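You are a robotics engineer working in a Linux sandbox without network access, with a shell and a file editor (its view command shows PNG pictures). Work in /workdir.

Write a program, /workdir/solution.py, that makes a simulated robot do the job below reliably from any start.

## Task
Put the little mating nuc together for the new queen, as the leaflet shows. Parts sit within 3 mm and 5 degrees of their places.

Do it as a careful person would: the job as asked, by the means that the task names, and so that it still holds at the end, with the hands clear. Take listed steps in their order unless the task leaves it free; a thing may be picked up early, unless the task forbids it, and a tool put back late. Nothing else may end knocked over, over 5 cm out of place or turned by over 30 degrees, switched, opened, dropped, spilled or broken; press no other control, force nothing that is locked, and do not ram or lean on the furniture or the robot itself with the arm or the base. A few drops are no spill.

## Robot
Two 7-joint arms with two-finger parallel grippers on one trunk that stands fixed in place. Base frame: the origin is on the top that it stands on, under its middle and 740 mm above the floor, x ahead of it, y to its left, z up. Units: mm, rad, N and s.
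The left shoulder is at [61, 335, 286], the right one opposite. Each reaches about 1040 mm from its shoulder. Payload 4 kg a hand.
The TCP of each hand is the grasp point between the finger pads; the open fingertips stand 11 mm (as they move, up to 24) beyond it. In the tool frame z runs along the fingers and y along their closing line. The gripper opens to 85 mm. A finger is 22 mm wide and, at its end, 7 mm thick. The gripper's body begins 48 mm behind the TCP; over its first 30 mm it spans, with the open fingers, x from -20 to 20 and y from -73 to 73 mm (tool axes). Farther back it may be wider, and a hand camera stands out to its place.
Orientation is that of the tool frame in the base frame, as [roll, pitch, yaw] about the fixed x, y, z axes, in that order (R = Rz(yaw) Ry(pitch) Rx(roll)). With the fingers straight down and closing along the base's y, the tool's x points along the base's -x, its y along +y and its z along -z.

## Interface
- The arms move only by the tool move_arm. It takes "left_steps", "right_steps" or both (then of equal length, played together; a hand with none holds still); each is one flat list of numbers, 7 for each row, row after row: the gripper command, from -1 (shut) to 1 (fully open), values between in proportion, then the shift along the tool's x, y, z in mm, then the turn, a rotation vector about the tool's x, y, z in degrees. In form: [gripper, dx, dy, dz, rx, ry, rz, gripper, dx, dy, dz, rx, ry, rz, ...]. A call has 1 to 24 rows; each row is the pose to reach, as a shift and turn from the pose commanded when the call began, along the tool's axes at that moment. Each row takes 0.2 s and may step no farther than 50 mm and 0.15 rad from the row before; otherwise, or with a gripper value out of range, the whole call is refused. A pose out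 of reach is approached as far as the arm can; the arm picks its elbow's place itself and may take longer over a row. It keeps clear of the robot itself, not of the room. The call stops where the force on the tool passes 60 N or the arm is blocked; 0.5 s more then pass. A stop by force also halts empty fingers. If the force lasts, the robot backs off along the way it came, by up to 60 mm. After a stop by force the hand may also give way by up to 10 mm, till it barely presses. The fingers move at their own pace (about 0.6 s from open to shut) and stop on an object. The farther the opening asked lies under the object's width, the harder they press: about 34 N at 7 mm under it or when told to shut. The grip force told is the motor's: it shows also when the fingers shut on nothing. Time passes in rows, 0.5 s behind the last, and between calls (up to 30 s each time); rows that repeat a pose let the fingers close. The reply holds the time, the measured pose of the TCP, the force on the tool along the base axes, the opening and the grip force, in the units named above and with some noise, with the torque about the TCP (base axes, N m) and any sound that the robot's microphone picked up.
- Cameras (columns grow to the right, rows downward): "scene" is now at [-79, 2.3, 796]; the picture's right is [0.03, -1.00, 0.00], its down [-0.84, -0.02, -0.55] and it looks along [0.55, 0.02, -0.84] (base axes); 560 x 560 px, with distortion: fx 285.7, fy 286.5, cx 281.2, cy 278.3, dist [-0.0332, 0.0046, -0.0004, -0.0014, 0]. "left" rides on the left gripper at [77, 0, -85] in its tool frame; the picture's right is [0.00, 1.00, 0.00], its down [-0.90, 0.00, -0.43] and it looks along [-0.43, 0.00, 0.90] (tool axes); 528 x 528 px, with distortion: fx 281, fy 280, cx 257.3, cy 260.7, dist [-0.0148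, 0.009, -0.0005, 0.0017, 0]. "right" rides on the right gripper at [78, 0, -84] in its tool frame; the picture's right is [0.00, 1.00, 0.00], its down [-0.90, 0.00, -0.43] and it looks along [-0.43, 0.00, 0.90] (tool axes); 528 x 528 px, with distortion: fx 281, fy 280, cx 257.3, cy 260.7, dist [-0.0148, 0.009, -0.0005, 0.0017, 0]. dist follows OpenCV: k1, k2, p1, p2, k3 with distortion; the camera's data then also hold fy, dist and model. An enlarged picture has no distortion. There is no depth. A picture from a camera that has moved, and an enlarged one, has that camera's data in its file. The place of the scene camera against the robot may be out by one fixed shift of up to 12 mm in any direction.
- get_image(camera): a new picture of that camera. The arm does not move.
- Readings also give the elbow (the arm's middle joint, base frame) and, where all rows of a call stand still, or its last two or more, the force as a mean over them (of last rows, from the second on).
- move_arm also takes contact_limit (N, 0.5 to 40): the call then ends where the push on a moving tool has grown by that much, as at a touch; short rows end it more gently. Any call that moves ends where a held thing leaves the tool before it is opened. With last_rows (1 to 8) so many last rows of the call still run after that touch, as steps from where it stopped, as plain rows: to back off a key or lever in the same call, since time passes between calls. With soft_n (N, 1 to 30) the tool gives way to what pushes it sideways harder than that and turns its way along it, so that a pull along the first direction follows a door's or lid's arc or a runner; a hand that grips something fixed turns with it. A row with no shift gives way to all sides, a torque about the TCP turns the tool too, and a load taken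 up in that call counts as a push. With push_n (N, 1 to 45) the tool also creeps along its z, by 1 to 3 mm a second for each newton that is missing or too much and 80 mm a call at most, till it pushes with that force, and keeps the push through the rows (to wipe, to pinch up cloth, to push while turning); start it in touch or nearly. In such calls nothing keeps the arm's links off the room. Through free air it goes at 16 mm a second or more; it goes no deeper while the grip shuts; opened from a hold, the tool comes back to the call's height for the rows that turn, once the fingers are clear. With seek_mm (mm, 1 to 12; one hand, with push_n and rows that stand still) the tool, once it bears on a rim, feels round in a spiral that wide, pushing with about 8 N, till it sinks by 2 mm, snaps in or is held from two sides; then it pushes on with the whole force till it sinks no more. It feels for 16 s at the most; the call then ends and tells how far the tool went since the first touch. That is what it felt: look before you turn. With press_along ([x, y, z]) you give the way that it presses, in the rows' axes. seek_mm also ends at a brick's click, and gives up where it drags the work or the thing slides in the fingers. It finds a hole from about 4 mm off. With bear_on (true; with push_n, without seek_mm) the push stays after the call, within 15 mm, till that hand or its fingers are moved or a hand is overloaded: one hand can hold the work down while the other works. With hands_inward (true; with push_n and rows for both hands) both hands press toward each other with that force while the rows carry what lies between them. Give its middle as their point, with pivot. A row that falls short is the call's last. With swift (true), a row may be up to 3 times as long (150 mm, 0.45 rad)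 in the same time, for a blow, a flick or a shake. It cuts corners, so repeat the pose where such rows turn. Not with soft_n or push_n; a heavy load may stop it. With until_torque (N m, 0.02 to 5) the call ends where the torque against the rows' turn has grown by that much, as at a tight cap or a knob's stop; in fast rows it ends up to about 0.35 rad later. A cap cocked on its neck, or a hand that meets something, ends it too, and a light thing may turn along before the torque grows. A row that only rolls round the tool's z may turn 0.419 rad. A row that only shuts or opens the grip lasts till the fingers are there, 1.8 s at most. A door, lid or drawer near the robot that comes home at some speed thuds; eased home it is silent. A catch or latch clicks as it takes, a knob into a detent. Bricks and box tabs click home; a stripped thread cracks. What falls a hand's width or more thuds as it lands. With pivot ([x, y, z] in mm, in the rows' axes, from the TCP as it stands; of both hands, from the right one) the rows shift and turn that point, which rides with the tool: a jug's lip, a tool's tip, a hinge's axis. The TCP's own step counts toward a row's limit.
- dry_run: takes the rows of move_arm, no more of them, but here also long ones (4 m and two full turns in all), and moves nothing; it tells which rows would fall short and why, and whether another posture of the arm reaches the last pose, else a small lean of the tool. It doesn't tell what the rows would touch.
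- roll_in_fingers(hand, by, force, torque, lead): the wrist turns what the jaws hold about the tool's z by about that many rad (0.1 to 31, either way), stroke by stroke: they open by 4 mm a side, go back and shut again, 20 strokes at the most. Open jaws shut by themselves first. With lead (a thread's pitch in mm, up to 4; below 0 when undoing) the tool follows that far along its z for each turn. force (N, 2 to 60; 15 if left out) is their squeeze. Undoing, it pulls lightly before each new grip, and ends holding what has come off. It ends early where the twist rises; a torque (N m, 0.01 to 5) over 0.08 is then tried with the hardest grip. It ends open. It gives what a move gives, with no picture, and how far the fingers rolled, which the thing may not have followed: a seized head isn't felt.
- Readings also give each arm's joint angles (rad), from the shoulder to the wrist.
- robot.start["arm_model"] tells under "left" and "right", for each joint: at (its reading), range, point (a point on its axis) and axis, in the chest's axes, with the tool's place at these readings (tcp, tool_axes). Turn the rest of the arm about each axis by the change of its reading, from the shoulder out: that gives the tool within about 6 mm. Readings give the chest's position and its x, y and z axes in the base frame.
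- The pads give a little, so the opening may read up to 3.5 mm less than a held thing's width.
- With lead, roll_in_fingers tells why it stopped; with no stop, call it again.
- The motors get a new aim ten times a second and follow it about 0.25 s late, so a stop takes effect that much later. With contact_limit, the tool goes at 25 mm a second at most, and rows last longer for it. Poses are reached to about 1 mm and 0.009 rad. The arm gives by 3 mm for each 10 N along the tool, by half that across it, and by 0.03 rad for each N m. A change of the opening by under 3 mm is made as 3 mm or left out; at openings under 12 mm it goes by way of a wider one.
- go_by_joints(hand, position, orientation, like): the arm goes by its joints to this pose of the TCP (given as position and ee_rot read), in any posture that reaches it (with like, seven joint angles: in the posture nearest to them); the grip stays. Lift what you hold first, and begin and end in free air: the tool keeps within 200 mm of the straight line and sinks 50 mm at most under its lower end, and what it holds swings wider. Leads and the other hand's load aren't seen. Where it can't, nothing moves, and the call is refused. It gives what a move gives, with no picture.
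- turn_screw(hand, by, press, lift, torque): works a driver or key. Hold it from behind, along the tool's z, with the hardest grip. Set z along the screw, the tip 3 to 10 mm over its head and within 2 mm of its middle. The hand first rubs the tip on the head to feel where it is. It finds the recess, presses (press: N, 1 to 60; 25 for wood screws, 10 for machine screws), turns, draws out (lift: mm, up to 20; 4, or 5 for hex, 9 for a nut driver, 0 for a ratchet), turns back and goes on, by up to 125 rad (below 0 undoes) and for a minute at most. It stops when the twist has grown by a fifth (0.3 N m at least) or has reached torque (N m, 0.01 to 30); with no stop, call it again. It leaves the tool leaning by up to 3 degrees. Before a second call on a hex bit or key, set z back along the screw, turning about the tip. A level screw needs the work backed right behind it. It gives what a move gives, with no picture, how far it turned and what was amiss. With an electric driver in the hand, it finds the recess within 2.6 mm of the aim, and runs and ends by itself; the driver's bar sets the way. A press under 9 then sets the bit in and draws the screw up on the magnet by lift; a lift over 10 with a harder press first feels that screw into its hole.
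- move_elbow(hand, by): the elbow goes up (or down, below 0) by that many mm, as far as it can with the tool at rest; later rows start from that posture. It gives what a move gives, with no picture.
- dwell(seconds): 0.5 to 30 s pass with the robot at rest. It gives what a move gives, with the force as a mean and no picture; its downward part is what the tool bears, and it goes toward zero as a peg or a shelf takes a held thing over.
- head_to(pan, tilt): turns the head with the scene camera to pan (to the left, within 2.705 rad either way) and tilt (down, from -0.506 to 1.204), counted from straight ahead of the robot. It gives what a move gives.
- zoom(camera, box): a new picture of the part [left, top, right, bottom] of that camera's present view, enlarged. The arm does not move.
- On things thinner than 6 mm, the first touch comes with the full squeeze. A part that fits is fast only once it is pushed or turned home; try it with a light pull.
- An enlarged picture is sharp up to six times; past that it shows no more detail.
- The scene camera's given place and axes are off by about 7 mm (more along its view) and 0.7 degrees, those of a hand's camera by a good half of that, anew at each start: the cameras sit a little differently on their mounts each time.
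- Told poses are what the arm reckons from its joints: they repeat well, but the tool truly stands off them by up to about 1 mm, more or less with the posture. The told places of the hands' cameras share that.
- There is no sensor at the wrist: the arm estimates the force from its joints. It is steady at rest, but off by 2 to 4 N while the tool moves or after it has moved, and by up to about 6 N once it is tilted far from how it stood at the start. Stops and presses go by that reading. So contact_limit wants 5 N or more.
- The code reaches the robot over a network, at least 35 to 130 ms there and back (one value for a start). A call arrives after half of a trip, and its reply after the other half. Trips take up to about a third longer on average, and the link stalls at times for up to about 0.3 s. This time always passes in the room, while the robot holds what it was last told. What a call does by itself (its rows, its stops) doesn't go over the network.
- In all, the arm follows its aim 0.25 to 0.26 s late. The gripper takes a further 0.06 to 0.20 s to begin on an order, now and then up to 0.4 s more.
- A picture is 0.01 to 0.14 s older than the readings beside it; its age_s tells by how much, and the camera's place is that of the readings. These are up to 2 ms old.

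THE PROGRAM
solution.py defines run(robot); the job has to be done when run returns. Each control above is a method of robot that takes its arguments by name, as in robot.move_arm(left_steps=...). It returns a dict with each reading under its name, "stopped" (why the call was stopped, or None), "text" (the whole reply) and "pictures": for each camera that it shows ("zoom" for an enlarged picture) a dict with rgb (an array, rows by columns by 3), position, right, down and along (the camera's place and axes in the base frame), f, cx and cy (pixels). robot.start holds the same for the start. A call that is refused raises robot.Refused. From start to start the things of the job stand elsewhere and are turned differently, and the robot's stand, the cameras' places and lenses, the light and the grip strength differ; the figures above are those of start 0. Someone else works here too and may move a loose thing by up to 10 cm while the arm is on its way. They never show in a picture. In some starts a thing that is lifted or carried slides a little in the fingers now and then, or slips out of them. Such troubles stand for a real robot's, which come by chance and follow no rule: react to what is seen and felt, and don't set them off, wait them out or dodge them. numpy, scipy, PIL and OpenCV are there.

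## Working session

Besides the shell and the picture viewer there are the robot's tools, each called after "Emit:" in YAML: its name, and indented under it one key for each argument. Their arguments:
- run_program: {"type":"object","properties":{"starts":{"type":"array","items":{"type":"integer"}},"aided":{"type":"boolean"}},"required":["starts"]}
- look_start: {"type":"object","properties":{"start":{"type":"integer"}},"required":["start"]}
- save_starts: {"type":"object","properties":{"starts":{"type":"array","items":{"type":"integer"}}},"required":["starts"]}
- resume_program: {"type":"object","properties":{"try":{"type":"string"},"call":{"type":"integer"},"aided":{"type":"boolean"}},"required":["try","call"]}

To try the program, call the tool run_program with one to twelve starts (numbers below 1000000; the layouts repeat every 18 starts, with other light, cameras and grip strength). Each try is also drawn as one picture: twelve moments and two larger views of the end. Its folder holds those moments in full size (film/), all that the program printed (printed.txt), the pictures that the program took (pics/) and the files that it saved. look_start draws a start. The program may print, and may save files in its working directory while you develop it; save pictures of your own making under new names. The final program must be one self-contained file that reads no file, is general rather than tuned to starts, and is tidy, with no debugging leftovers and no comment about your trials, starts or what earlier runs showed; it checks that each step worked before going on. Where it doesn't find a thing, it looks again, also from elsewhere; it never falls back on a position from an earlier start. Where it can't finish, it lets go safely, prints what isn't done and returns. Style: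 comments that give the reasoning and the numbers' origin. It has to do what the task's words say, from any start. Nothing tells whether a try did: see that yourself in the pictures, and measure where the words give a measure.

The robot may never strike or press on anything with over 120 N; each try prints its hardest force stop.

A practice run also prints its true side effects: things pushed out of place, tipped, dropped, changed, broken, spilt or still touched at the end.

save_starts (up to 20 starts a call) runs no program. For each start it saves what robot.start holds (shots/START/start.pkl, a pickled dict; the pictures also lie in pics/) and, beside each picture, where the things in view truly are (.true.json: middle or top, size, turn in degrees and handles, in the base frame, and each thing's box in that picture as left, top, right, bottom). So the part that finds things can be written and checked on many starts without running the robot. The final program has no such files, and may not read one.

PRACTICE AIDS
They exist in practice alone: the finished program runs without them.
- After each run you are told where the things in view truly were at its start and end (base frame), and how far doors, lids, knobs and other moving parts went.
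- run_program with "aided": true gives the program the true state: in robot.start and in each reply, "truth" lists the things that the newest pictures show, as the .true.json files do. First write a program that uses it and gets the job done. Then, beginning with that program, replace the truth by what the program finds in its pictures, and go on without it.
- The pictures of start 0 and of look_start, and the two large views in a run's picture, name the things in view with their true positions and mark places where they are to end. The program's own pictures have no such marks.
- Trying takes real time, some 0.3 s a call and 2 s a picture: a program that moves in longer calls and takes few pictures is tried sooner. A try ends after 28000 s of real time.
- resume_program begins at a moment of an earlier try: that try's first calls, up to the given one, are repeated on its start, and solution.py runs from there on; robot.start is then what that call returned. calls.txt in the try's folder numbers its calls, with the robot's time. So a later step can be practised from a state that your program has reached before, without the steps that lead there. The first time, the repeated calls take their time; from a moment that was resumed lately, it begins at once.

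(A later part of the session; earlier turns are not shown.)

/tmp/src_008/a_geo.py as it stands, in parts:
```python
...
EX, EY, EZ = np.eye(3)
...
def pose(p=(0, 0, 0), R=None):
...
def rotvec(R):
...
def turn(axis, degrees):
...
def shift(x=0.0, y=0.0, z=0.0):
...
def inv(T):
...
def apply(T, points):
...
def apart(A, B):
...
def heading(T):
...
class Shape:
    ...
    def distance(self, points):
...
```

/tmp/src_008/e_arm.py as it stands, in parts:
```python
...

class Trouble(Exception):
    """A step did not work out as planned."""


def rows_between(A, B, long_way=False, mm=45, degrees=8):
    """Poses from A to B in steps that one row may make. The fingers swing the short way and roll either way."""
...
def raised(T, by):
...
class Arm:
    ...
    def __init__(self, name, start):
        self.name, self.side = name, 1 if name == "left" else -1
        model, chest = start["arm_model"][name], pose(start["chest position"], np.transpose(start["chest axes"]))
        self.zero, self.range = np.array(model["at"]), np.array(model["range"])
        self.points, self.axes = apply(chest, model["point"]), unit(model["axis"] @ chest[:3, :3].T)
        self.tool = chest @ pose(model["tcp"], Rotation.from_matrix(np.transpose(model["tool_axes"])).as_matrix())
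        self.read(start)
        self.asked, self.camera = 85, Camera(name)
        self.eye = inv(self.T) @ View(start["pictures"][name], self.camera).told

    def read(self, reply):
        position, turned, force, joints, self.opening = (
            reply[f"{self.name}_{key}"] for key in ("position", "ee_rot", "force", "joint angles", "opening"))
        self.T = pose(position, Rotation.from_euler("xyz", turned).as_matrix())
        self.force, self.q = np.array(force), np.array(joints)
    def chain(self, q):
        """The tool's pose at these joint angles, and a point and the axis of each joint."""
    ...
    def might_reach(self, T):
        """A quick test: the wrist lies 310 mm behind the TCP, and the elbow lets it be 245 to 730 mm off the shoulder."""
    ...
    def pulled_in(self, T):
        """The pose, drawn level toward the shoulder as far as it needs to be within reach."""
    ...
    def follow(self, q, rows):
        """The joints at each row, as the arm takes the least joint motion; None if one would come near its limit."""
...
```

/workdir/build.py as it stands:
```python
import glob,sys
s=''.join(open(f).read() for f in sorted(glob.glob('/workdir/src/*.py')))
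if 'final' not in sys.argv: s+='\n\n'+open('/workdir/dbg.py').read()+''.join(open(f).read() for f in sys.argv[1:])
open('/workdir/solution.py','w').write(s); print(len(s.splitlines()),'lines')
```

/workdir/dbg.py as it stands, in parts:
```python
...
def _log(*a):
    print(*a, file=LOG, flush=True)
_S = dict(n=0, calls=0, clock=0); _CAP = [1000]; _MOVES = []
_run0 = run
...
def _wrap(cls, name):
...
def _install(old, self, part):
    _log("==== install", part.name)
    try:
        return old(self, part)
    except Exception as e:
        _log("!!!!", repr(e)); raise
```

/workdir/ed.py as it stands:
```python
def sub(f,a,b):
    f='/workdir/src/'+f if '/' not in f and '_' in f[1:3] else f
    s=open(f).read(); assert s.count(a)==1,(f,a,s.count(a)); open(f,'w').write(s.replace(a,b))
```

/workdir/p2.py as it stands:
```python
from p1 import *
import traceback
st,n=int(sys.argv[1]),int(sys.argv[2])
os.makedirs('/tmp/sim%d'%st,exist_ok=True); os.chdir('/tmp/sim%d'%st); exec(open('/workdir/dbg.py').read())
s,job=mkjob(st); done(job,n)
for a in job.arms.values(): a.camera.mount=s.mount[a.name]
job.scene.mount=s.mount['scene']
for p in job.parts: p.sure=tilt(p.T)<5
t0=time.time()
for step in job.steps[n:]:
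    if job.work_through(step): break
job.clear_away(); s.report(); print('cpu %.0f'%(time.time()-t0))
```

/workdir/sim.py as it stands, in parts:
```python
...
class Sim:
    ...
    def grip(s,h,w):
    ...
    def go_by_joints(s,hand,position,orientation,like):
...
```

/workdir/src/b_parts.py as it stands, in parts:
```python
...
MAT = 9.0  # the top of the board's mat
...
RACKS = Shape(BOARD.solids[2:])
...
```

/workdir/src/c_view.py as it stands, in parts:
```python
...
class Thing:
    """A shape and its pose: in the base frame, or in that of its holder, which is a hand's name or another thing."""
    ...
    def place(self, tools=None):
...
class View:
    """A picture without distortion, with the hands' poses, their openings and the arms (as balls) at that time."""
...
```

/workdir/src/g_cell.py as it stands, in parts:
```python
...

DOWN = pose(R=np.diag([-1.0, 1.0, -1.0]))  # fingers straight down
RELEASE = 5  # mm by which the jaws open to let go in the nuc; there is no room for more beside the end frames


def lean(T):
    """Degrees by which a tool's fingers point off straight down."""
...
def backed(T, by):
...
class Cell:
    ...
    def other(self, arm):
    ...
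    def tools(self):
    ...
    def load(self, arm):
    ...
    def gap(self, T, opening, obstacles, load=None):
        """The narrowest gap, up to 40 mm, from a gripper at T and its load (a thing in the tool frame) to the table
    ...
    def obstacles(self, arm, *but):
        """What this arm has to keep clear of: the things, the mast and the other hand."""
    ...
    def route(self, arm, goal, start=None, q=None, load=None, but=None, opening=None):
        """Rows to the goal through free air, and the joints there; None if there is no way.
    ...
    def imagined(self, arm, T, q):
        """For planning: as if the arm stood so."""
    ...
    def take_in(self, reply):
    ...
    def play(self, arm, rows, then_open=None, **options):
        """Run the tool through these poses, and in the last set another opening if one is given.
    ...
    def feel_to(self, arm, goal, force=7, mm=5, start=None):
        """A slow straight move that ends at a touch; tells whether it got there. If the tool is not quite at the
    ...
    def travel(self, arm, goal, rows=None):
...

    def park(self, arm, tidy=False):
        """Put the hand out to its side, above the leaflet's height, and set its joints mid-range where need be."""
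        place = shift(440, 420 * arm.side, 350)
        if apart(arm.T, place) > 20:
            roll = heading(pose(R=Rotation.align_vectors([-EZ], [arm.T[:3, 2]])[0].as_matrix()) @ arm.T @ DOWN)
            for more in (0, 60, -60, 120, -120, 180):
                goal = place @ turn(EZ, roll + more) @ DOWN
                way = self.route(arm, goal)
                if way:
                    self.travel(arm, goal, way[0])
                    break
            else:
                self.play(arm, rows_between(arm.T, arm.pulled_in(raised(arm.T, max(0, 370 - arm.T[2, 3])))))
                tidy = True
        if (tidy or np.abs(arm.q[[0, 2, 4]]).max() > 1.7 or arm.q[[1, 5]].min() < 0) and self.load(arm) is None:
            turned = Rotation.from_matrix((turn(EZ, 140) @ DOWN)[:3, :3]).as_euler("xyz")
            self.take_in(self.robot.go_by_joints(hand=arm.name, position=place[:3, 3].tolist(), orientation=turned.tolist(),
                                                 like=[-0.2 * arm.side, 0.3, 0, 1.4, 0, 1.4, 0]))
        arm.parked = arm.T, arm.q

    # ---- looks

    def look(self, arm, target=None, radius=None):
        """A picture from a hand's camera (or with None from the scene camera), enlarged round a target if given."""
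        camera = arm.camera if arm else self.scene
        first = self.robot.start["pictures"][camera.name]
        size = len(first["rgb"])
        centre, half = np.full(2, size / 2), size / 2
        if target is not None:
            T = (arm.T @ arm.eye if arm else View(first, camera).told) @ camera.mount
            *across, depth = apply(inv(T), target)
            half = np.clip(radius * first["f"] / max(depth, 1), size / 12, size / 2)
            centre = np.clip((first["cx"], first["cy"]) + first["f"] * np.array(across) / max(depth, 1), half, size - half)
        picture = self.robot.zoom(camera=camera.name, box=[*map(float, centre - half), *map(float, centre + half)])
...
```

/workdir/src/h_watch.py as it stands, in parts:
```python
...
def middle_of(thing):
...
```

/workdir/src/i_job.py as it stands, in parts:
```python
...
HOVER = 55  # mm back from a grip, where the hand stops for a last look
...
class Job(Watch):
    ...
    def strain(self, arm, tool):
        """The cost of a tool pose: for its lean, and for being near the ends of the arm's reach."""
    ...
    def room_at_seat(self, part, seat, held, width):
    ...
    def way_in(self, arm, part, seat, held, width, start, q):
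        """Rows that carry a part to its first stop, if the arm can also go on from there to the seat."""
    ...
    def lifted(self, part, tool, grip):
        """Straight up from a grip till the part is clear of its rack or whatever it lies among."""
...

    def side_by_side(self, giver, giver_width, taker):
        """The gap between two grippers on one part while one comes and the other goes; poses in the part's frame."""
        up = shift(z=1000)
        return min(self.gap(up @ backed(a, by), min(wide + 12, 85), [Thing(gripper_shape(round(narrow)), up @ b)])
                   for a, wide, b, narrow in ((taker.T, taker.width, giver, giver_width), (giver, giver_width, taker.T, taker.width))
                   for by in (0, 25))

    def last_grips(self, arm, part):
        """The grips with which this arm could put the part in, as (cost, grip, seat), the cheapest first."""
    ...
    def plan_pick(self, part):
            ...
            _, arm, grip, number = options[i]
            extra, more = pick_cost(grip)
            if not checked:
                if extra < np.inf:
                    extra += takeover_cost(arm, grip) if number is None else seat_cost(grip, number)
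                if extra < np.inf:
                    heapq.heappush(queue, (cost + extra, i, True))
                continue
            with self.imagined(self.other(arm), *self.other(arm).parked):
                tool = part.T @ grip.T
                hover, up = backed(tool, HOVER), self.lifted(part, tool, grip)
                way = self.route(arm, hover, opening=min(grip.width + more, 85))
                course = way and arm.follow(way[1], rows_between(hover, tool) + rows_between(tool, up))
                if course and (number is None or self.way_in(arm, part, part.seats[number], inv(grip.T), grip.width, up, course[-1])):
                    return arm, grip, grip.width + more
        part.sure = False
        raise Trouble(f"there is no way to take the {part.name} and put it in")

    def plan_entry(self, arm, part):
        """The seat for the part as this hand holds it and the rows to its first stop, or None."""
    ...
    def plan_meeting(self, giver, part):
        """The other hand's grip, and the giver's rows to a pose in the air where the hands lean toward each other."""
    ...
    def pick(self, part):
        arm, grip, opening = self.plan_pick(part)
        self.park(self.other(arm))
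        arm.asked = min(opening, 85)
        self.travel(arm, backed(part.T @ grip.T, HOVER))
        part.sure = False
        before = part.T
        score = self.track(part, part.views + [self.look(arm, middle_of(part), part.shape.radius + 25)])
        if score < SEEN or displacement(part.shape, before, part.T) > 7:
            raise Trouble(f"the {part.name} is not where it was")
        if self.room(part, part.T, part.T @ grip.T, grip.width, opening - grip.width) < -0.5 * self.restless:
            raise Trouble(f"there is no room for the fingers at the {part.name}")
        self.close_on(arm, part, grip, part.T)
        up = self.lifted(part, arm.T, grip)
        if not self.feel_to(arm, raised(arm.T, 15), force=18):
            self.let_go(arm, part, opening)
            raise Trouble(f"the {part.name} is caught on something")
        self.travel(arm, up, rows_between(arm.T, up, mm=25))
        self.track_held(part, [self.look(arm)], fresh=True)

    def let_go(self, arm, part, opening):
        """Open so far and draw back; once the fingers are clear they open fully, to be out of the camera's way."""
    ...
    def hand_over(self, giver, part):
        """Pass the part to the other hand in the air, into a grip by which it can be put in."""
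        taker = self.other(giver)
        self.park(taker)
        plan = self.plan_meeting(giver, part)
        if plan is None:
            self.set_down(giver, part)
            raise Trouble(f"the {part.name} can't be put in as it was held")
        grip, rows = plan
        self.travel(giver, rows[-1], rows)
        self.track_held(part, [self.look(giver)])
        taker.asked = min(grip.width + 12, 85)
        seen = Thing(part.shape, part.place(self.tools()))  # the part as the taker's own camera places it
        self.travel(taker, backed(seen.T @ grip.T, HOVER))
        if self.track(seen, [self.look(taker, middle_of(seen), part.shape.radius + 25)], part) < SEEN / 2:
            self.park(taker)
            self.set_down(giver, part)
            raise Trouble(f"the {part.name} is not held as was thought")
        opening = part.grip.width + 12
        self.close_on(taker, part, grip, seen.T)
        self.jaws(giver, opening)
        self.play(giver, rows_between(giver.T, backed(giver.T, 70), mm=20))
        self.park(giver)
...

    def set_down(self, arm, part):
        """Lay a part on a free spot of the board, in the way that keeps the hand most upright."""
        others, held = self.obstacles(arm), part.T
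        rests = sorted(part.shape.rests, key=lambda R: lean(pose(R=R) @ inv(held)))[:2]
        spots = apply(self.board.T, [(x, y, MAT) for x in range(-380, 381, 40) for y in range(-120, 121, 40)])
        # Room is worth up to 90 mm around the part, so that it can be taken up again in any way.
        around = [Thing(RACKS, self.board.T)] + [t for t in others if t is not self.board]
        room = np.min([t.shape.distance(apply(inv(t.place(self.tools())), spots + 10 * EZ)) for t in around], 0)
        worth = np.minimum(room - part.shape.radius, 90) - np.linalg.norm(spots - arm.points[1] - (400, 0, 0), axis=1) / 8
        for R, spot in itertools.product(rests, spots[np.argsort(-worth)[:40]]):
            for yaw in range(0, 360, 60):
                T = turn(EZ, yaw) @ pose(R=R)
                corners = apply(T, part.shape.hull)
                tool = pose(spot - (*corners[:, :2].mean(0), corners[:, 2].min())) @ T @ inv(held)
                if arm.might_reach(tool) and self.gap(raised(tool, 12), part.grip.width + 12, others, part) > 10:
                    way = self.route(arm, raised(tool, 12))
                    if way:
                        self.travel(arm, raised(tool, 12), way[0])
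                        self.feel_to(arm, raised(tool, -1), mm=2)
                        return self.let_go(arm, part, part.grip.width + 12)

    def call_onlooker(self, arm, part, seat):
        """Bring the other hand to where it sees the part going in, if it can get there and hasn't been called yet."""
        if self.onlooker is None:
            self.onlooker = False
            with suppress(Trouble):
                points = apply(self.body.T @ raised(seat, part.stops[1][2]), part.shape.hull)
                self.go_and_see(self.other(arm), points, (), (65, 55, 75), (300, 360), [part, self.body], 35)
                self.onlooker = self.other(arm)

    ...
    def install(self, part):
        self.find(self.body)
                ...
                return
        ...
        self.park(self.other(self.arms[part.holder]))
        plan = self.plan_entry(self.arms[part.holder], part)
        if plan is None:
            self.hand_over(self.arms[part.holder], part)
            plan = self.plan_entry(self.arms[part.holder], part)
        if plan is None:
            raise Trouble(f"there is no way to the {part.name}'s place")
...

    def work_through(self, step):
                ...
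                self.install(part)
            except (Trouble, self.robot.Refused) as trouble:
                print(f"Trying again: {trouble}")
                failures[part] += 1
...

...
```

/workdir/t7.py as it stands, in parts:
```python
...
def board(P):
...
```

```bash
cd /workdir; export OMP_NUM_THREADS=1 OPENBLAS_NUM_THREADS=1; timeout 400 python p2.py 13 3 2>&1 | tail -20; python lg.py /tmp/sim13; grep -n "== plan" /tmp/sim13/log.txt
```

```text
   sim: contact nuc body
The vent slide is in.
   sim: contact nuc board
Trying again: the entrance slide can't be put in as it was held
   sim: contact nuc board
Trying again: the entrance slide can't be put in as it was held
   sim: contact nuc board
Trying again: the entrance slide can't be put in as it was held
   sim: contact nuc board
Trying again: the entrance slide can't be put in as it was held
   sim: contact nuc board
Trying again: the entrance slide can't be put in as it was held
   sim: go_by_joints right [-0.03  0.18  0.26  1.52 -0.05  1.45 -0.41]
   SIM: CRASH left finger-nuc body -2.9450378
Trying again: the left hand did not arrive: force
   sim: go_by_joints left [-0.34  0.19 -0.13  1.51  0.02  1.44  0.91]
   sim: contact nuc board
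Trying again: the entrance slide can't be put in as it was held
END t=355 pics=55 hits=['finger-nuc body'] queen  0.0, comb f 0.0, comb f 0.0, comb f 0.0, crown  338.1, cell p 197.8, feed h 224.8, nuc ro 296.5, fondan 0.0, entran 370.3, vent s 0.3
cpu 74
0 vent slide t 15 49 entries 4 
1 entrance slide t 51 84 entries 0 "the entrance slide can't be put in as it was held"
2 entrance slide t 88 118 entries 0 "the entrance slide can't be put in as it was held"
3 entrance slide t 122 187 entries 0 "the entrance slide can't be put in as it was held"
4 entrance slide t 192 221 entries 0 "the entrance slide can't be put in as it was held"
5 entrance slide t 229 250 entries 0 "the entrance slide can't be put in as it was held"
6 entrance slide t 252 314 entries 0 'the left hand did not arrive: force'
7 entrance slide t 318 355 entries 0 "the entrance slide can't be put in as it was held"
12:== plan vent slide right w 14 30 cost 1.4 (0.0 -29.3 80.8|-180.0 45.0 -90.0) lean 45 0.2s
54:== plan entrance slide right w 14 30 cost 1.4 (0.0 -29.3 80.8|-180.0 45.0 -90.0) lean 45 3.4s
77:== plan entrance slide left w 14 30 cost 2.2 (0.0 -33.2 75.2|-180.0 65.0 -90.0) lean 25 2.1s
117:== plan entrance slide left w 14 30 cost 3.2 (0.0 -35.0 67.0|-90.0 90.0 0.0) lean 0 1.9s
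142:== plan entrance slide right w 14 30 cost 2.2 (0.0 -33.2 75.2|-180.0 65.0 -90.0) lean 25 2.0s
165:== plan entrance slide right w 14 30 cost 2.2 (0.0 -33.2 75.2|-180.0 65.0 -90.0) lean 25 1.8s
203:== plan entrance slide left w 14 30 cost 2.2 (0.0 -33.2 75.2|-180.0 65.0 -90.0) lean 25 2.1s
208:== plan entrance slide right w 14 30 cost 2.2 (0.0 -33.2 75.2|-180.0 65.0 -90.0) lean 25 2.2s
```

```bash
cd /workdir; sed -n '50,76p;196,207p' /tmp/sim13/log.txt | cut -c1-220
```

```text
#36 t54 r travel<go_and_see<inspect<find n=12 (565.3 -89.5 181.9|180.0 31.5 -120.0) err [ 0. -0.  0.] 0.07 F [0 0 0] o85.0 [ 0.2  0.5 -0.1  1.8 -0.7  0.6 -1.8] 
#37 view 13 right inspect<find
#39 t63 r travel<go_and_see<inspect<find n=36 (542.5 -9.3 181.9|180.0 31.5 150.1) err [-0. -0.  0.] 0.09 F [0 0 0] o85.0 [ 0.6  0.7 -0.5  1.5  1.   1.2  1.2] 
#40 view 14 right inspect<find
== plan entrance slide right w 14 30 cost 1.4 (0.0 -29.3 80.8|-180.0 45.0 -90.0) lean 45 3.4s
#41 t67 r travel<pick n=19 (513.8 -58.0 100.6|180.0 -45.0 14.0) err [-0. -0. -0.] 0.06 F [0 0 0] o30.0 [ 0.5  0.7 -0.3  2.3  2.3  0.7 -2.7] 
#42 view 15 right pick
   track entrance slide 0.77 d0.0 (629.9 -29.0 32.4|-90.0 0.0 104.0)  inbody (54.1 -238.7 23.4|-90.0 0.0 56.0)
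#43 t68 r close_on<pick n=2 (536.5 -52.3 77.3|180.0 -45.0 14.0) err [0. 0. 0.] 0.02 F [0 0 0] o30.0  
#44 t70 r feel_to<close_on<pick n=5 (551.5 -48.6 61.7|180.0 -45.0 14.0) err [-0.1 -0.  -0. ] 0.00 F [0 0 0] o30.0  
#45 t71 r jaws<close_on<pick n=1 (551.5 -48.6 61.7|180.0 -45.0 14.0) err [0. 0. 0.] 0.00 F [0 0 0] o13.2  
#46 t72 r feel_to<pick n=4 (551.5 -48.6 76.7|180.0 -45.0 14.0) err [0. 0. 0.] 0.00 F [0 0 0] o13.2  
#47 t73 r travel<pick n=1 (551.5 -48.6 86.7|180.0 -45.0 14.0) err [0. 0. 0.] 0.00 F [0 0 0] o13.2  
#48 view 16 right pick
   track entrance slide 0.80 d0.1   slid (-0.0 0.0 0.1|-0.0 -0.0 0.0) inbody (54.0 -238.7 48.2|-89.9 0.0 56.0)
#50 t80 r travel<set_down<hand_over n=29 (158.3 -169.2 51.8|180.0 -45.0 150.0) err [ 0.  0. -0.] 0.03 F [0 0 0] o13.2 [-0.6  1.3 -1.2  2.3  0.8  0.8  1.4] 
#51 t82 r feel_to<set_down<hand_over n=7 (158.3 -169.2 39.5|-180.0 -45.0 150.0) err [0.  0.  0.7] 0.06 F [0 0 0] o13.2  STOP the force on the tool changed by as much as was asked
#52 t83 r jaws<let_go<set_down<hand_over n=1 (158.3 -169.2 39.5|-180.0 -45.0 150.0) err [0. 0. 0.] 0.00 F [0 0 0] o26.0  
#53 t84 r let_go<set_down<hand_over n=4 (192.0 -188.7 78.4|-180.0 -45.0 150.0) err [ 0.  -0.1 -0. ] 0.00 F [0 0 0] o85.0  
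!!!! Trouble("the entrance slide can't be put in as it was held")
==== install entrance slide
#54 t88 r travel<go_and_see<inspect<find n=14 (130.1 -128.7 170.0|-180.0 16.5 60.0) err [0. 0. 0.] 0.04 F [0 0 0] o85.0 [ 0.4  0.3 -0.9  2.2  0.2  1.1 -0.4] 
#55 view 17 right inspect<find
#56 t91 r travel<go_and_see<inspect<find n=12 (171.8 -176.0 159.5|-180.0 31.5 -30.0) err [-0.  0.  0.] 0.05 F [0 0 0] o85.0 [-0.2  0.3 -0.5  2.3 -0.3  0.9 -0.6] 
#57 view 18 right inspect<find
#58 t95 r travel<go_and_see<inspect<find n=15 (110.1 -166.8 246.5|-180.0 6.5 -120.0) err [ 0.  0. -0.] 0.05 F [0 0 0] o85.0 [-0.4 -0.8 -0.6  2.3 -0.5  1.4 -2.2] 
#59 view 19 right inspect<find
#170 view 50 scene find
#171 t298 r travel<go_and_see<inspect<find n=10 (148.0 -157.2 169.6|-180.0 16.5 0.0) err [0.1 0.1 0. ] 0.03 F [0 0 0] o85.0 [ 0.5  0.1 -0.3  2.3 -0.2  0.9 -0.6] 
#172 view 51 right inspect<find
#173 t301 r travel<go_and_see<inspect<find n=12 (126.2 -99.2 159.0|180.0 31.5 90.0) err [ 0.1  0.  -0.1] 0.04 F [0 0 0] o85.0 [ 1.   0.6 -0.6  1.9  0.3  1.3 -0.2] 
#174 view 52 right inspect<find
#175 t302 r travel<go_and_see<inspect<find n=4 (155.7 -106.8 159.1|-180.0 31.5 60.0) err [-0.  -0.1  0. ] 0.04 F [0 0 0] o85.0  
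#176 view 53 right inspect<find
== plan entrance slide left w 14 30 cost 2.2 (0.0 -33.2 75.2|-180.0 65.0 -90.0) lean 25 2.1s
#177 t305 r travel<park<pick n=11 (439.9 -419.9 350.1|180.0 0.0 60.0) err [-0.1  0.1  0.1] 0.04 F [0 0 0] o85.0 [-0.3  0.2 -0.   1.5  0.   1.4  1.3] 
#179 t314 l travel<pick n=38 (283.3 13.9 115.8|-180.0 -24.8 -61.7) err [156.4 110.9  21.9] 28.35 F [0 0 0] o30.0 [ 3.1 -0.9  1.7  2.4  1.6  0.9 -1.4] STOP force
!!!! Trouble('the left hand did not arrive: force')
==== install entrance slide
```

```bash
cd /workdir; ls runs; grep -rl "dry_run" runs/*/calls.txt | head; grep -h -i "dry" runs/*/printed.txt | head -8 | cut -c1-600; grep -h "did not arrive" runs/008*/log.txt | sort | uniq -c; grep -h go_by_joints runs/008_start1/calls.txt | head -3 | cut -c1-300; grep -A1 -h "park" runs/008_start1/log.txt | grep -c .; cat dev.py | head -30
```

```text
002_start1
003_start0
004_start0
005_start1
006_start13
006_start2
006_start4
006_start7
007_start7
008_start0
008_start1
008_start11
008_start13
008_start2
008_start3
008_start7
runs/007_start7/calls.txt
24
import glob,pickle,json,sys,os,time
exec(''.join(open(f).read() for f in sorted(glob.glob('/workdir/src/*.py'))))
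from rect import rectify
def truth(s):
    seen={}
    for c in ['scene','left','right']:
        for t in json.load(open(f'/workdir/shots/{s%18}/pics/000_{c}.true.json'))['things']:
            seen[(t['name'],tuple(t['centre']))]=t
    return list(seen.values())
def oldview(path,cam,mounts):
    return View(pickle.load(open(path+'.pkl','rb')),mounts[cam])
def overlay(v,things,others=(),scale=1):
    im=cv2.resize(v.rgb[:,:,::-1],None,fx=scale,fy=scale,interpolation=cv2.INTER_CUBIC)
    for t in things:
        n=v.outline(t,[o for o in (*things,*others) if o is not t])
        u=v.project(apply(t.place(v.tools),t.shape.edges['points'][n]))[0]
        for x,y in (u+.5)*scale-.5: cv2.circle(im,(int(x*16),int(y*16)),10,(255,0,255),-1,cv2.LINE_AA,4)
    return im
def montage(ims,n,name='/workdir/m.png'):
    h=max(i.shape[0] for i in ims); w=max(i.shape[1] for i in ims)
    ims=[cv2.copyMakeBorder(i,0,h-i.shape[0],0,w-i.shape[1],cv2.BORDER_CONSTANT) for i in ims]
    while len(ims)%n: ims.append(np.zeros_like(ims[0]))
    cv2.imwrite(name,np.vstack([np.hstack(ims[i:i+n]) for i in range(0,len(ims),n)]))
def fmt(T): return '(%.1f %.1f %.1f | %.2f %.2f %.2f)'%(*T[:3,3],*Rotation.from_matrix(T[:3,:3]).as_euler('xyz',degrees=True))
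np.set_printoptions(precision=2,suppress=True,linewidth=160)
def tools_of(r):
    return {h:pose(r[h+'_position'],Rotation.from_euler('xyz',r[h+'_ee_rot']).as_matrix()) for h in ('left','right')},{h:r[h+'_opening'] for h in ('left','right')}
def pk2(path,mounts):
    pic,cam,r=pickle.load(open(path+'.pk2','rb'))
    v=View(pic,mounts[cam])
```

```bash
cd /workdir; grep -B1 -A1 "dry_run" runs/007_start7/calls.txt | cut -c1-200 | head -12; grep -i "dry\|fall short\|falls short" runs/007_start7/printed.txt | head -5 | cut -c1-500; grep -B1 -A1 -h "go_by" runs/00[78]*/calls.txt | cut -c1-160 | head -20; grep -rn "go_by\|GBJ" runs/007_start7/printed.txt | head -3 | cut -c1-400
```

```text
35 38.4 s move_arm
36 38.5 s dry_run
{'stopped': None, 'text': 'right hand would fall short: row 1 (row 1: joint 6 at its end (1 is at the shoulder); short by 635.0 mm and 0.0 rad; no clear posture reaches the last pose from here)', 'right hand would fall short': 'row 1 (row 1: joint 6 at its end (1 is at the shoulder); short by 635.0 mm and 0.0 rad; no clear posture reaches the last pose from here)', 'pictures': {}}
3 2.9 s move_arm
4 10.2 s go_by_joints
5 14.8 s move_arm
--
26 87.9 s move_arm
27 94.8 s go_by_joints
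28 99.5 s move_arm
```

```bash
cd /workdir; export OMP_NUM_THREADS=1 OPENBLAS_NUM_THREADS=1; cp -r src /tmp/src_009a; cat > e1.py <<'E'
from ed import sub
sub('e_arm.py','''class Trouble(Exception):''','''DOWN = pose(R=np.diag([-1.0, 1.0, -1.0]))  # fingers straight down


class Trouble(Exception):''')
sub('g_cell.py','''DOWN = pose(R=np.diag([-1.0, 1.0, -1.0]))  # fingers straight down
''','')
sub('e_arm.py','''        self.eye = inv(self.T) @ View(start["pictures"][name], self.camera).told
''','''        self.eye = inv(self.T) @ View(start["pictures"][name], self.camera).told
        # Home is out to the arm's side, above the leaflet's height, with all joints near the middle of their ranges.
        q = np.array([-0.2 * self.side, 0.3, 0, 1.4, 0, 1.4, 0])
        T = shift(440, 420 * self.side, 350) @ turn(EZ, heading(self.chain(q)[0] @ DOWN)) @ DOWN
        self.home = self.parked = T, self.follow(q, rows_between(self.chain(q)[0], T))[-1]
''')
s=open('src/g_cell.py').read()
a=s.index('    def park('); b=s.index('    # ---- looks')
s=s[:a]+'''    def park(self, arm, tidy=False):
        """Put the hand out of the way. Tidy, or with its joints wound up: into the home posture too."""
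        home, q = arm.home
        if apart(arm.T, home) > 20:
            roll = heading(pose(R=Rotation.align_vectors([-EZ], [arm.T[:3, 2]])[0].as_matrix()) @ arm.T @ DOWN)
            for more in (0, 60, -60, 120, -120, 180):
                goal = pose(home[:3, 3]) @ turn(EZ, roll + more) @ DOWN
                way = self.route(arm, goal)
                if way:
                    self.travel(arm, goal, way[0])
                    break
            else:
                self.play(arm, rows_between(arm.T, arm.pulled_in(raised(arm.T, max(0, 370 - arm.T[2, 3])))))
                tidy = True
        wound_up = np.abs(arm.q[[0, 2, 4]]).max() > 1.7 or arm.q[[1, 5]].min() < 0
        if tidy or (wound_up and self.load(arm) is None):
            turned = Rotation.from_matrix(home[:3, :3]).as_euler("xyz")
            self.take_in(self.robot.go_by_joints(hand=arm.name, position=home[:3, 3].tolist(),
                                                 orientation=turned.tolist(), like=q.tolist()))
        arm.parked = arm.T, arm.q

    def plan_or_tidy(self, arm, plan, *arguments):
        """Make a plan for an arm; if there is one only from the home posture, go there first."""
        found = plan(arm, *arguments)
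        if not found:
            with self.imagined(arm, *arm.home):
                hopeful = plan(arm, *arguments)
            if hopeful:
                self.park(arm, tidy=True)
                found = plan(arm, *arguments)
        return found

'''+s[b:]
open('src/g_cell.py','w').write(s)
s=open('src/i_job.py').read()
a=s.index('            with self.imagined(self.other(arm), *self.other(arm).parked):'); b=s.index('        part.sure = False\n        raise Trouble(f"there is no way to take')
s=s[:a]+'''            with self.imagined(self.other(arm), *self.other(arm).parked):
                opening = min(grip.width + more, 85)
                for start in ((arm.T, arm.q), arm.home):
                    with self.imagined(arm, *start):
                        way = self.way_to_grip(arm, part, grip, opening)
                    if way and (number is None or any(
                            self.way_in(arm, part, part.seats[number], inv(grip.T), grip.width, *onward)
                            for onward in (way[1:], arm.home))):
                        return arm, grip, opening
'''+s[b:]
s=s.replace('''    def side_by_side(''','''    def way_to_grip(self, arm, part, grip, opening):
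        """Rows to just short of a grip, if the arm can also take the part up; with the pose and the joints then."""
        tool = part.T @ grip.T
        hover, up = backed(tool, HOVER), self.lifted(part, tool, grip)
        way = self.route(arm, hover, opening=opening)
        course = way and arm.follow(way[1], rows_between(hover, tool) + rows_between(tool, up))
        return course and (way[0], up, course[-1])

    def side_by_side(''')
s=s.replace('''        arm.asked = min(opening, 85)
        self.travel(arm, backed(part.T @ grip.T, HOVER))
''','''        way = self.plan_or_tidy(arm, self.way_to_grip, part, grip, opening)
        if not way:
            raise Trouble(f"the {arm.name} hand has no way to the {part.name}")
        arm.asked = opening
        self.travel(arm, way[0][-1], way[0])
''')
s=s.replace('''        plan = self.plan_meeting(giver, part)
''','''        plan = self.plan_or_tidy(giver, self.plan_meeting, part)
''')
s=s.replace('''        plan = self.plan_entry(self.arms[part.holder], part)
        if plan is None:
            self.hand_over(self.arms[part.holder], part)
            plan = self.plan_entry(self.arms[part.holder], part)
''','''        plan = self.plan_or_tidy(self.arms[part.holder], self.plan_entry, part)
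        if plan is None:
            self.hand_over(self.arms[part.holder], part)
            plan = self.plan_or_tidy(self.arms[part.holder], self.plan_entry, part)
''')
a=s.index('    def set_down('); b=s.index('    def call_onlooker')
s=s[:a]+'''    def set_down(self, arm, part):
        """Lay a part on a free spot of the board, best of all so that one hand can take it from there to its seat."""
        others, held = self.obstacles(arm), part.T
        spots = apply(self.board.T, [(x, y, MAT) for x in range(-380, 381, 40) for y in range(-120, 121, 40)])
        around = [Thing(RACKS, self.board.T)] + [t for t in others if t is not self.board]
        room = np.min([t.shape.distance(apply(inv(t.place(self.tools())), spots + 10 * EZ)) for t in around], 0)
        room = np.minimum(room - part.shape.radius, 70)  # with that much around it, a part can be taken in any way
        last = [(cost, a, grip) for a in self.arms.values() for cost, grip, seat in self.last_grips(a, part)[:10]
                if self.room_at_seat(part, seat, inv(grip.T), grip.width) > -0.5]
        options = []
        rests = sorted(part.shape.rests, key=lambda R: lean(pose(R=R) @ inv(held)))[:2]
        for R, i, yaw in itertools.product(rests, np.argsort(-room)[:50], range(0, 360, 60)):
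            T = turn(EZ, yaw) @ pose(R=R)
            corners = apply(T, part.shape.hull)
            T = pose(spots[i] - (*corners[:, :2].mean(0), corners[:, 2].min())) @ T
            tool = T @ inv(held)
            if arm.might_reach(tool):
                onward = min([cost + self.strain(a, T @ grip.T) for cost, a, grip in last] + [6])
                far = np.linalg.norm(spots[i] - middle_of(self.body))
                options.append((min(self.strain(arm, tool), 5) + onward + far / 300 - room[i] / 15, tool))
        for _, tool in sorted(options, key=lambda option: option[0]):
            if self.gap(raised(tool, 12), part.grip.width + 12, others, part) > 10:
                way = self.route(arm, raised(tool, 12))
                if way:
                    self.travel(arm, raised(tool, 12), way[0])
                    self.feel_to(arm, raised(tool, -1), mm=2)
                    return self.let_go(arm, part, part.grip.width + 12)

'''+s[b:]
open('src/i_job.py','w').write(s)
E
python e1.py; (timeout 500 python p2.py 13 3 > /tmp/o13.txt 2>&1 &) ; timeout 500 python p2.py 17 3 > /tmp/o17.txt 2>&1; sleep 20; tail -20 /tmp/o13.txt /tmp/o17.txt
```

```text
tail: option used in invalid context -- 2
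```

```bash
cd /workdir; for f in /tmp/o13.txt /tmp/o17.txt; do tail -n 20 $f; done
```

```text
   sim: contact nuc body
The vent slide is in.
   sim: go_by_joints right [-0.13  0.18  0.13  1.51 -0.02  1.44  0.46]
   sim: contact nuc body
The entrance slide is in.
   sim: contact nuc body
The crown board is in.
   sim: contact crown board
The cork is in.
   sim: contact crown board
The cell plug is in.
   sim: contact nuc body
The roof is in.
END t=192 pics=51 hits=[] queen  0.0, comb f 0.0, comb f 0.0, comb f 0.0, crown  0.1, cell p 0.2, feed h 0.2, nuc ro 0.1, fondan 0.0, entran 0.4, vent s 0.3
cpu 52
<string>:27: UserWarning: Gimbal lock detected. Setting third angle to zero since it is not possible to uniquely determine all angles.
   sim: contact nuc body
The vent slide is in.
   sim: contact nuc body
The entrance slide is in.
   sim: contact nuc body
The crown board is in.
   sim: contact crown board
The cork is in.
   sim: contact crown board
The cell plug is in.
   sim: contact nuc body
The roof is in.
END t=226 pics=57 hits=[] queen  0.0, fondan 0.0, comb f 0.0, comb f 0.0, comb f 0.0, crown  0.4, cell p 0.4, feed h 0.2, nuc ro 0.2, entran 0.1, vent s 0.2
cpu 62
```

```bash
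cd /workdir; export OMP_NUM_THREADS=1 OPENBLAS_NUM_THREADS=1; cat > e1.py <<'E'
from ed import sub
sub('i_job.py','''            except (Trouble, self.robot.Refused) as trouble:
                print(f"Trying again''','''            except Exception as trouble:  # a refused call or a fit that breaks down is a failed try like any other
                print(f"Trying again''')
s=open('dbg.py').read()
s=s.replace('''        _log("!!!!", repr(e)); raise''','''        _log("!!!!", repr(e))
        if not isinstance(e, Trouble):
            import traceback; _log(traceback.format_exc()); print("EXCEPTION", traceback.format_exc())
        raise
@_wrap(Cell, "travel")
def _travel(old, self, arm, goal, rows=None):
    if rows is not None and len(rows) > 10 and hasattr(self.robot, "dry_run"):
        some = rows[::-1][::len(rows) // 20 + 1][::-1]; steps, last = [], np.zeros(3)
        for row in some:
            M = inv(arm.T) @ row; v = rotvec(M); steps += [float(x) for x in (arm.asked / 42.5 - 1, *M[:3, 3], *np.degrees(v))]
        try:
            r = self.robot.dry_run(**{arm.name + "_steps": steps}); _S["calls"] += 1
            if "fall short" in r["text"]:
                _log("   DRY", r["text"][:300])
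        except Exception as e:
            _log("   DRY refused", str(e)[:200])
    q = arm.follow(arm.q, rows) if rows is not None and len(rows) > 10 else None
    old(self, arm, goal, rows)
    if q and np.abs(q[-1] - arm.q).max() > 0.4:
        _log("   QDIFF", np.round(q[-1], 1), np.round(arm.q, 1))''').replace('_CAP = [1000]','_CAP = [900]')
open('dbg.py','w').write(s)
E
python e1.py; (timeout 550 python sim.py 5 > /tmp/o13.txt 2>&1 &) ; timeout 550 python sim.py 8 > /tmp/o17.txt 2>&1; sleep 30; for f in /tmp/o13.txt /tmp/o17.txt; do grep -v "contact\| is in" $f | tail -n 20; done; python build.py
```

```text
=== start 8
survey 28s body True nuc b:0.2 queen:0.6 feede:0.5 comb :0.5 comb :0.5 comb :0.6 vent :20.1 entra:20.1 crown:0.4 cork:0.1 cell :1.2 roof:0.3
The nuc is put together.
END t=358 pics=103 hits=[] queen  0.4, fondan 0.1, comb f 0.8, comb f 0.3, comb f 0.2, crown  0.3, cell p 0.5, feed h 0.4, nuc ro 0.3, entran 0.1, vent s 0.1
cpu 116
2080 lines
```

```bash
cd /workdir; sleep 45; cat /tmp/o13.txt | grep -v "contact\| is in"; pgrep -af sim.py; python lg.py /tmp/sim5
```

```text
=== start 5
survey 25s body True nuc b:0.2 queen:0.8 feede:0.7 comb :0.4 comb :0.5 comb :0.6 vent :0.6 entra:20.4 crown:0.3 cork:0.2 cell :0.2 roof:0.1
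   sim: go_by_joints right [-0.13  0.19  0.13  1.51 -0.02  1.44  0.46]
Trying again: there is no way to take the vent slide and put it in
Trying again: there is no way to take the vent slide and put it in
Trying again: there is no way to take the vent slide and put it in
Trying again: there is no way to take the vent slide and put it in
Trying again: there is no way to take the vent slide and put it in
Trying again: there is no way to take the vent slide and put it in
Trying again: there is no way to take the vent slide and put it in
Not done: vent slide, crown board, cork, cell plug, roof
END t=386 pics=98 hits=[] queen  0.1, fondan 0.1, comb f 0.3, comb f 0.5, comb f 0.2, crown  320.1, cell p 199.2, feed h 195.8, nuc ro 293.0, entran 0.3, vent s 101.2
cpu 151
0 queen excluder t 39 75 entries 5 
1 feeder t 78 100 entries 4 
2 comb frame t 103 123 entries 4 
3 comb frame t 125 145 entries 4 
4 comb frame t 148 172 entries 4 
5 vent slide t 174 187 entries 0 'there is no way to take the vent slide and put it in'
6 entrance slide t 190 238 entries 4 
7 vent slide t 240 250 entries 0 'there is no way to take the vent slide and put it in'
8 vent slide t 253 298 entries 0 'there is no way to take the vent slide and put it in'
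9 vent slide t 300 310 entries 0 'there is no way to take the vent slide and put it in'
10 vent slide t 320 327 entries 0 'there is no way to take the vent slide and put it in'
11 vent slide t 329 376 entries 0 'there is no way to take the vent slide and put it in'
12 vent slide t 378 386 entries 0 'there is no way to take the vent slide and put it in'
```

```bash
cd /workdir; grep "best vent\|== plan\|!!!!" /tmp/sim5/log.txt | tail -n 12 | cut -c1-200; python - <<'E'
import cv2,json,numpy as np
ims=[]
for s in (5,7,8,2):
  for c in ('right','left'):
    L=[t for t in json.load(open(f'shots/{s}/pics/000_{c}.true.json'))['things'] if t['name']=='vent slide']
    if L:
        b=L[0]['box']; im=cv2.imread(f'shots/{s}/pics/000_{c}.png'); x,y=(b[0]+b[2])//2,(b[1]+b[3])//2
        im=cv2.copyMakeBorder(im,60,60,60,60,cv2.BORDER_CONSTANT)[int(y):int(y)+120,int(x):int(x)+120]
        im=cv2.resize(im,(360,360),interpolation=cv2.INTER_CUBIC); cv2.putText(im,f'{s}{c}',(5,20),0,.7,(0,0,255),2); ims.append(im)
while len(ims)%4: ims.append(np.zeros_like(ims[0]))
cv2.imwrite('m.png',np.vstack([np.hstack(ims[i:i+4]) for i in range(0,len(ims),4)]))
E
```

```text
== plan feeder left w 12 28 cost 0.0 (0.0 0.0 83.5|180.0 0.0 0.0) lean 0 0.1s
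== plan comb frame left w 12 28 cost 0.0 (0.0 0.0 94.5|180.0 0.0 -90.0) lean 0 0.1s
== plan comb frame left w 12 28 cost 0.0 (0.0 0.0 94.5|180.0 0.0 -90.0) lean 0 0.1s
== plan comb frame right w 12 28 cost 4.6 (0.0 -43.2 89.7|-180.0 40.0 -90.0) lean 40 0.7s
!!!! Trouble('there is no way to take the vent slide and put it in')
== plan entrance slide right w 48 64 cost 2.8 (0.0 16.4 36.0|180.0 -70.0 -90.0) lean 1 0.8s
!!!! Trouble('there is no way to take the vent slide and put it in')
!!!! Trouble('there is no way to take the vent slide and put it in')
!!!! Trouble('there is no way to take the vent slide and put it in')
!!!! Trouble('there is no way to take the vent slide and put it in')
!!!! Trouble('there is no way to take the vent slide and put it in')
!!!! Trouble('there is no way to take the vent slide and put it in')
```

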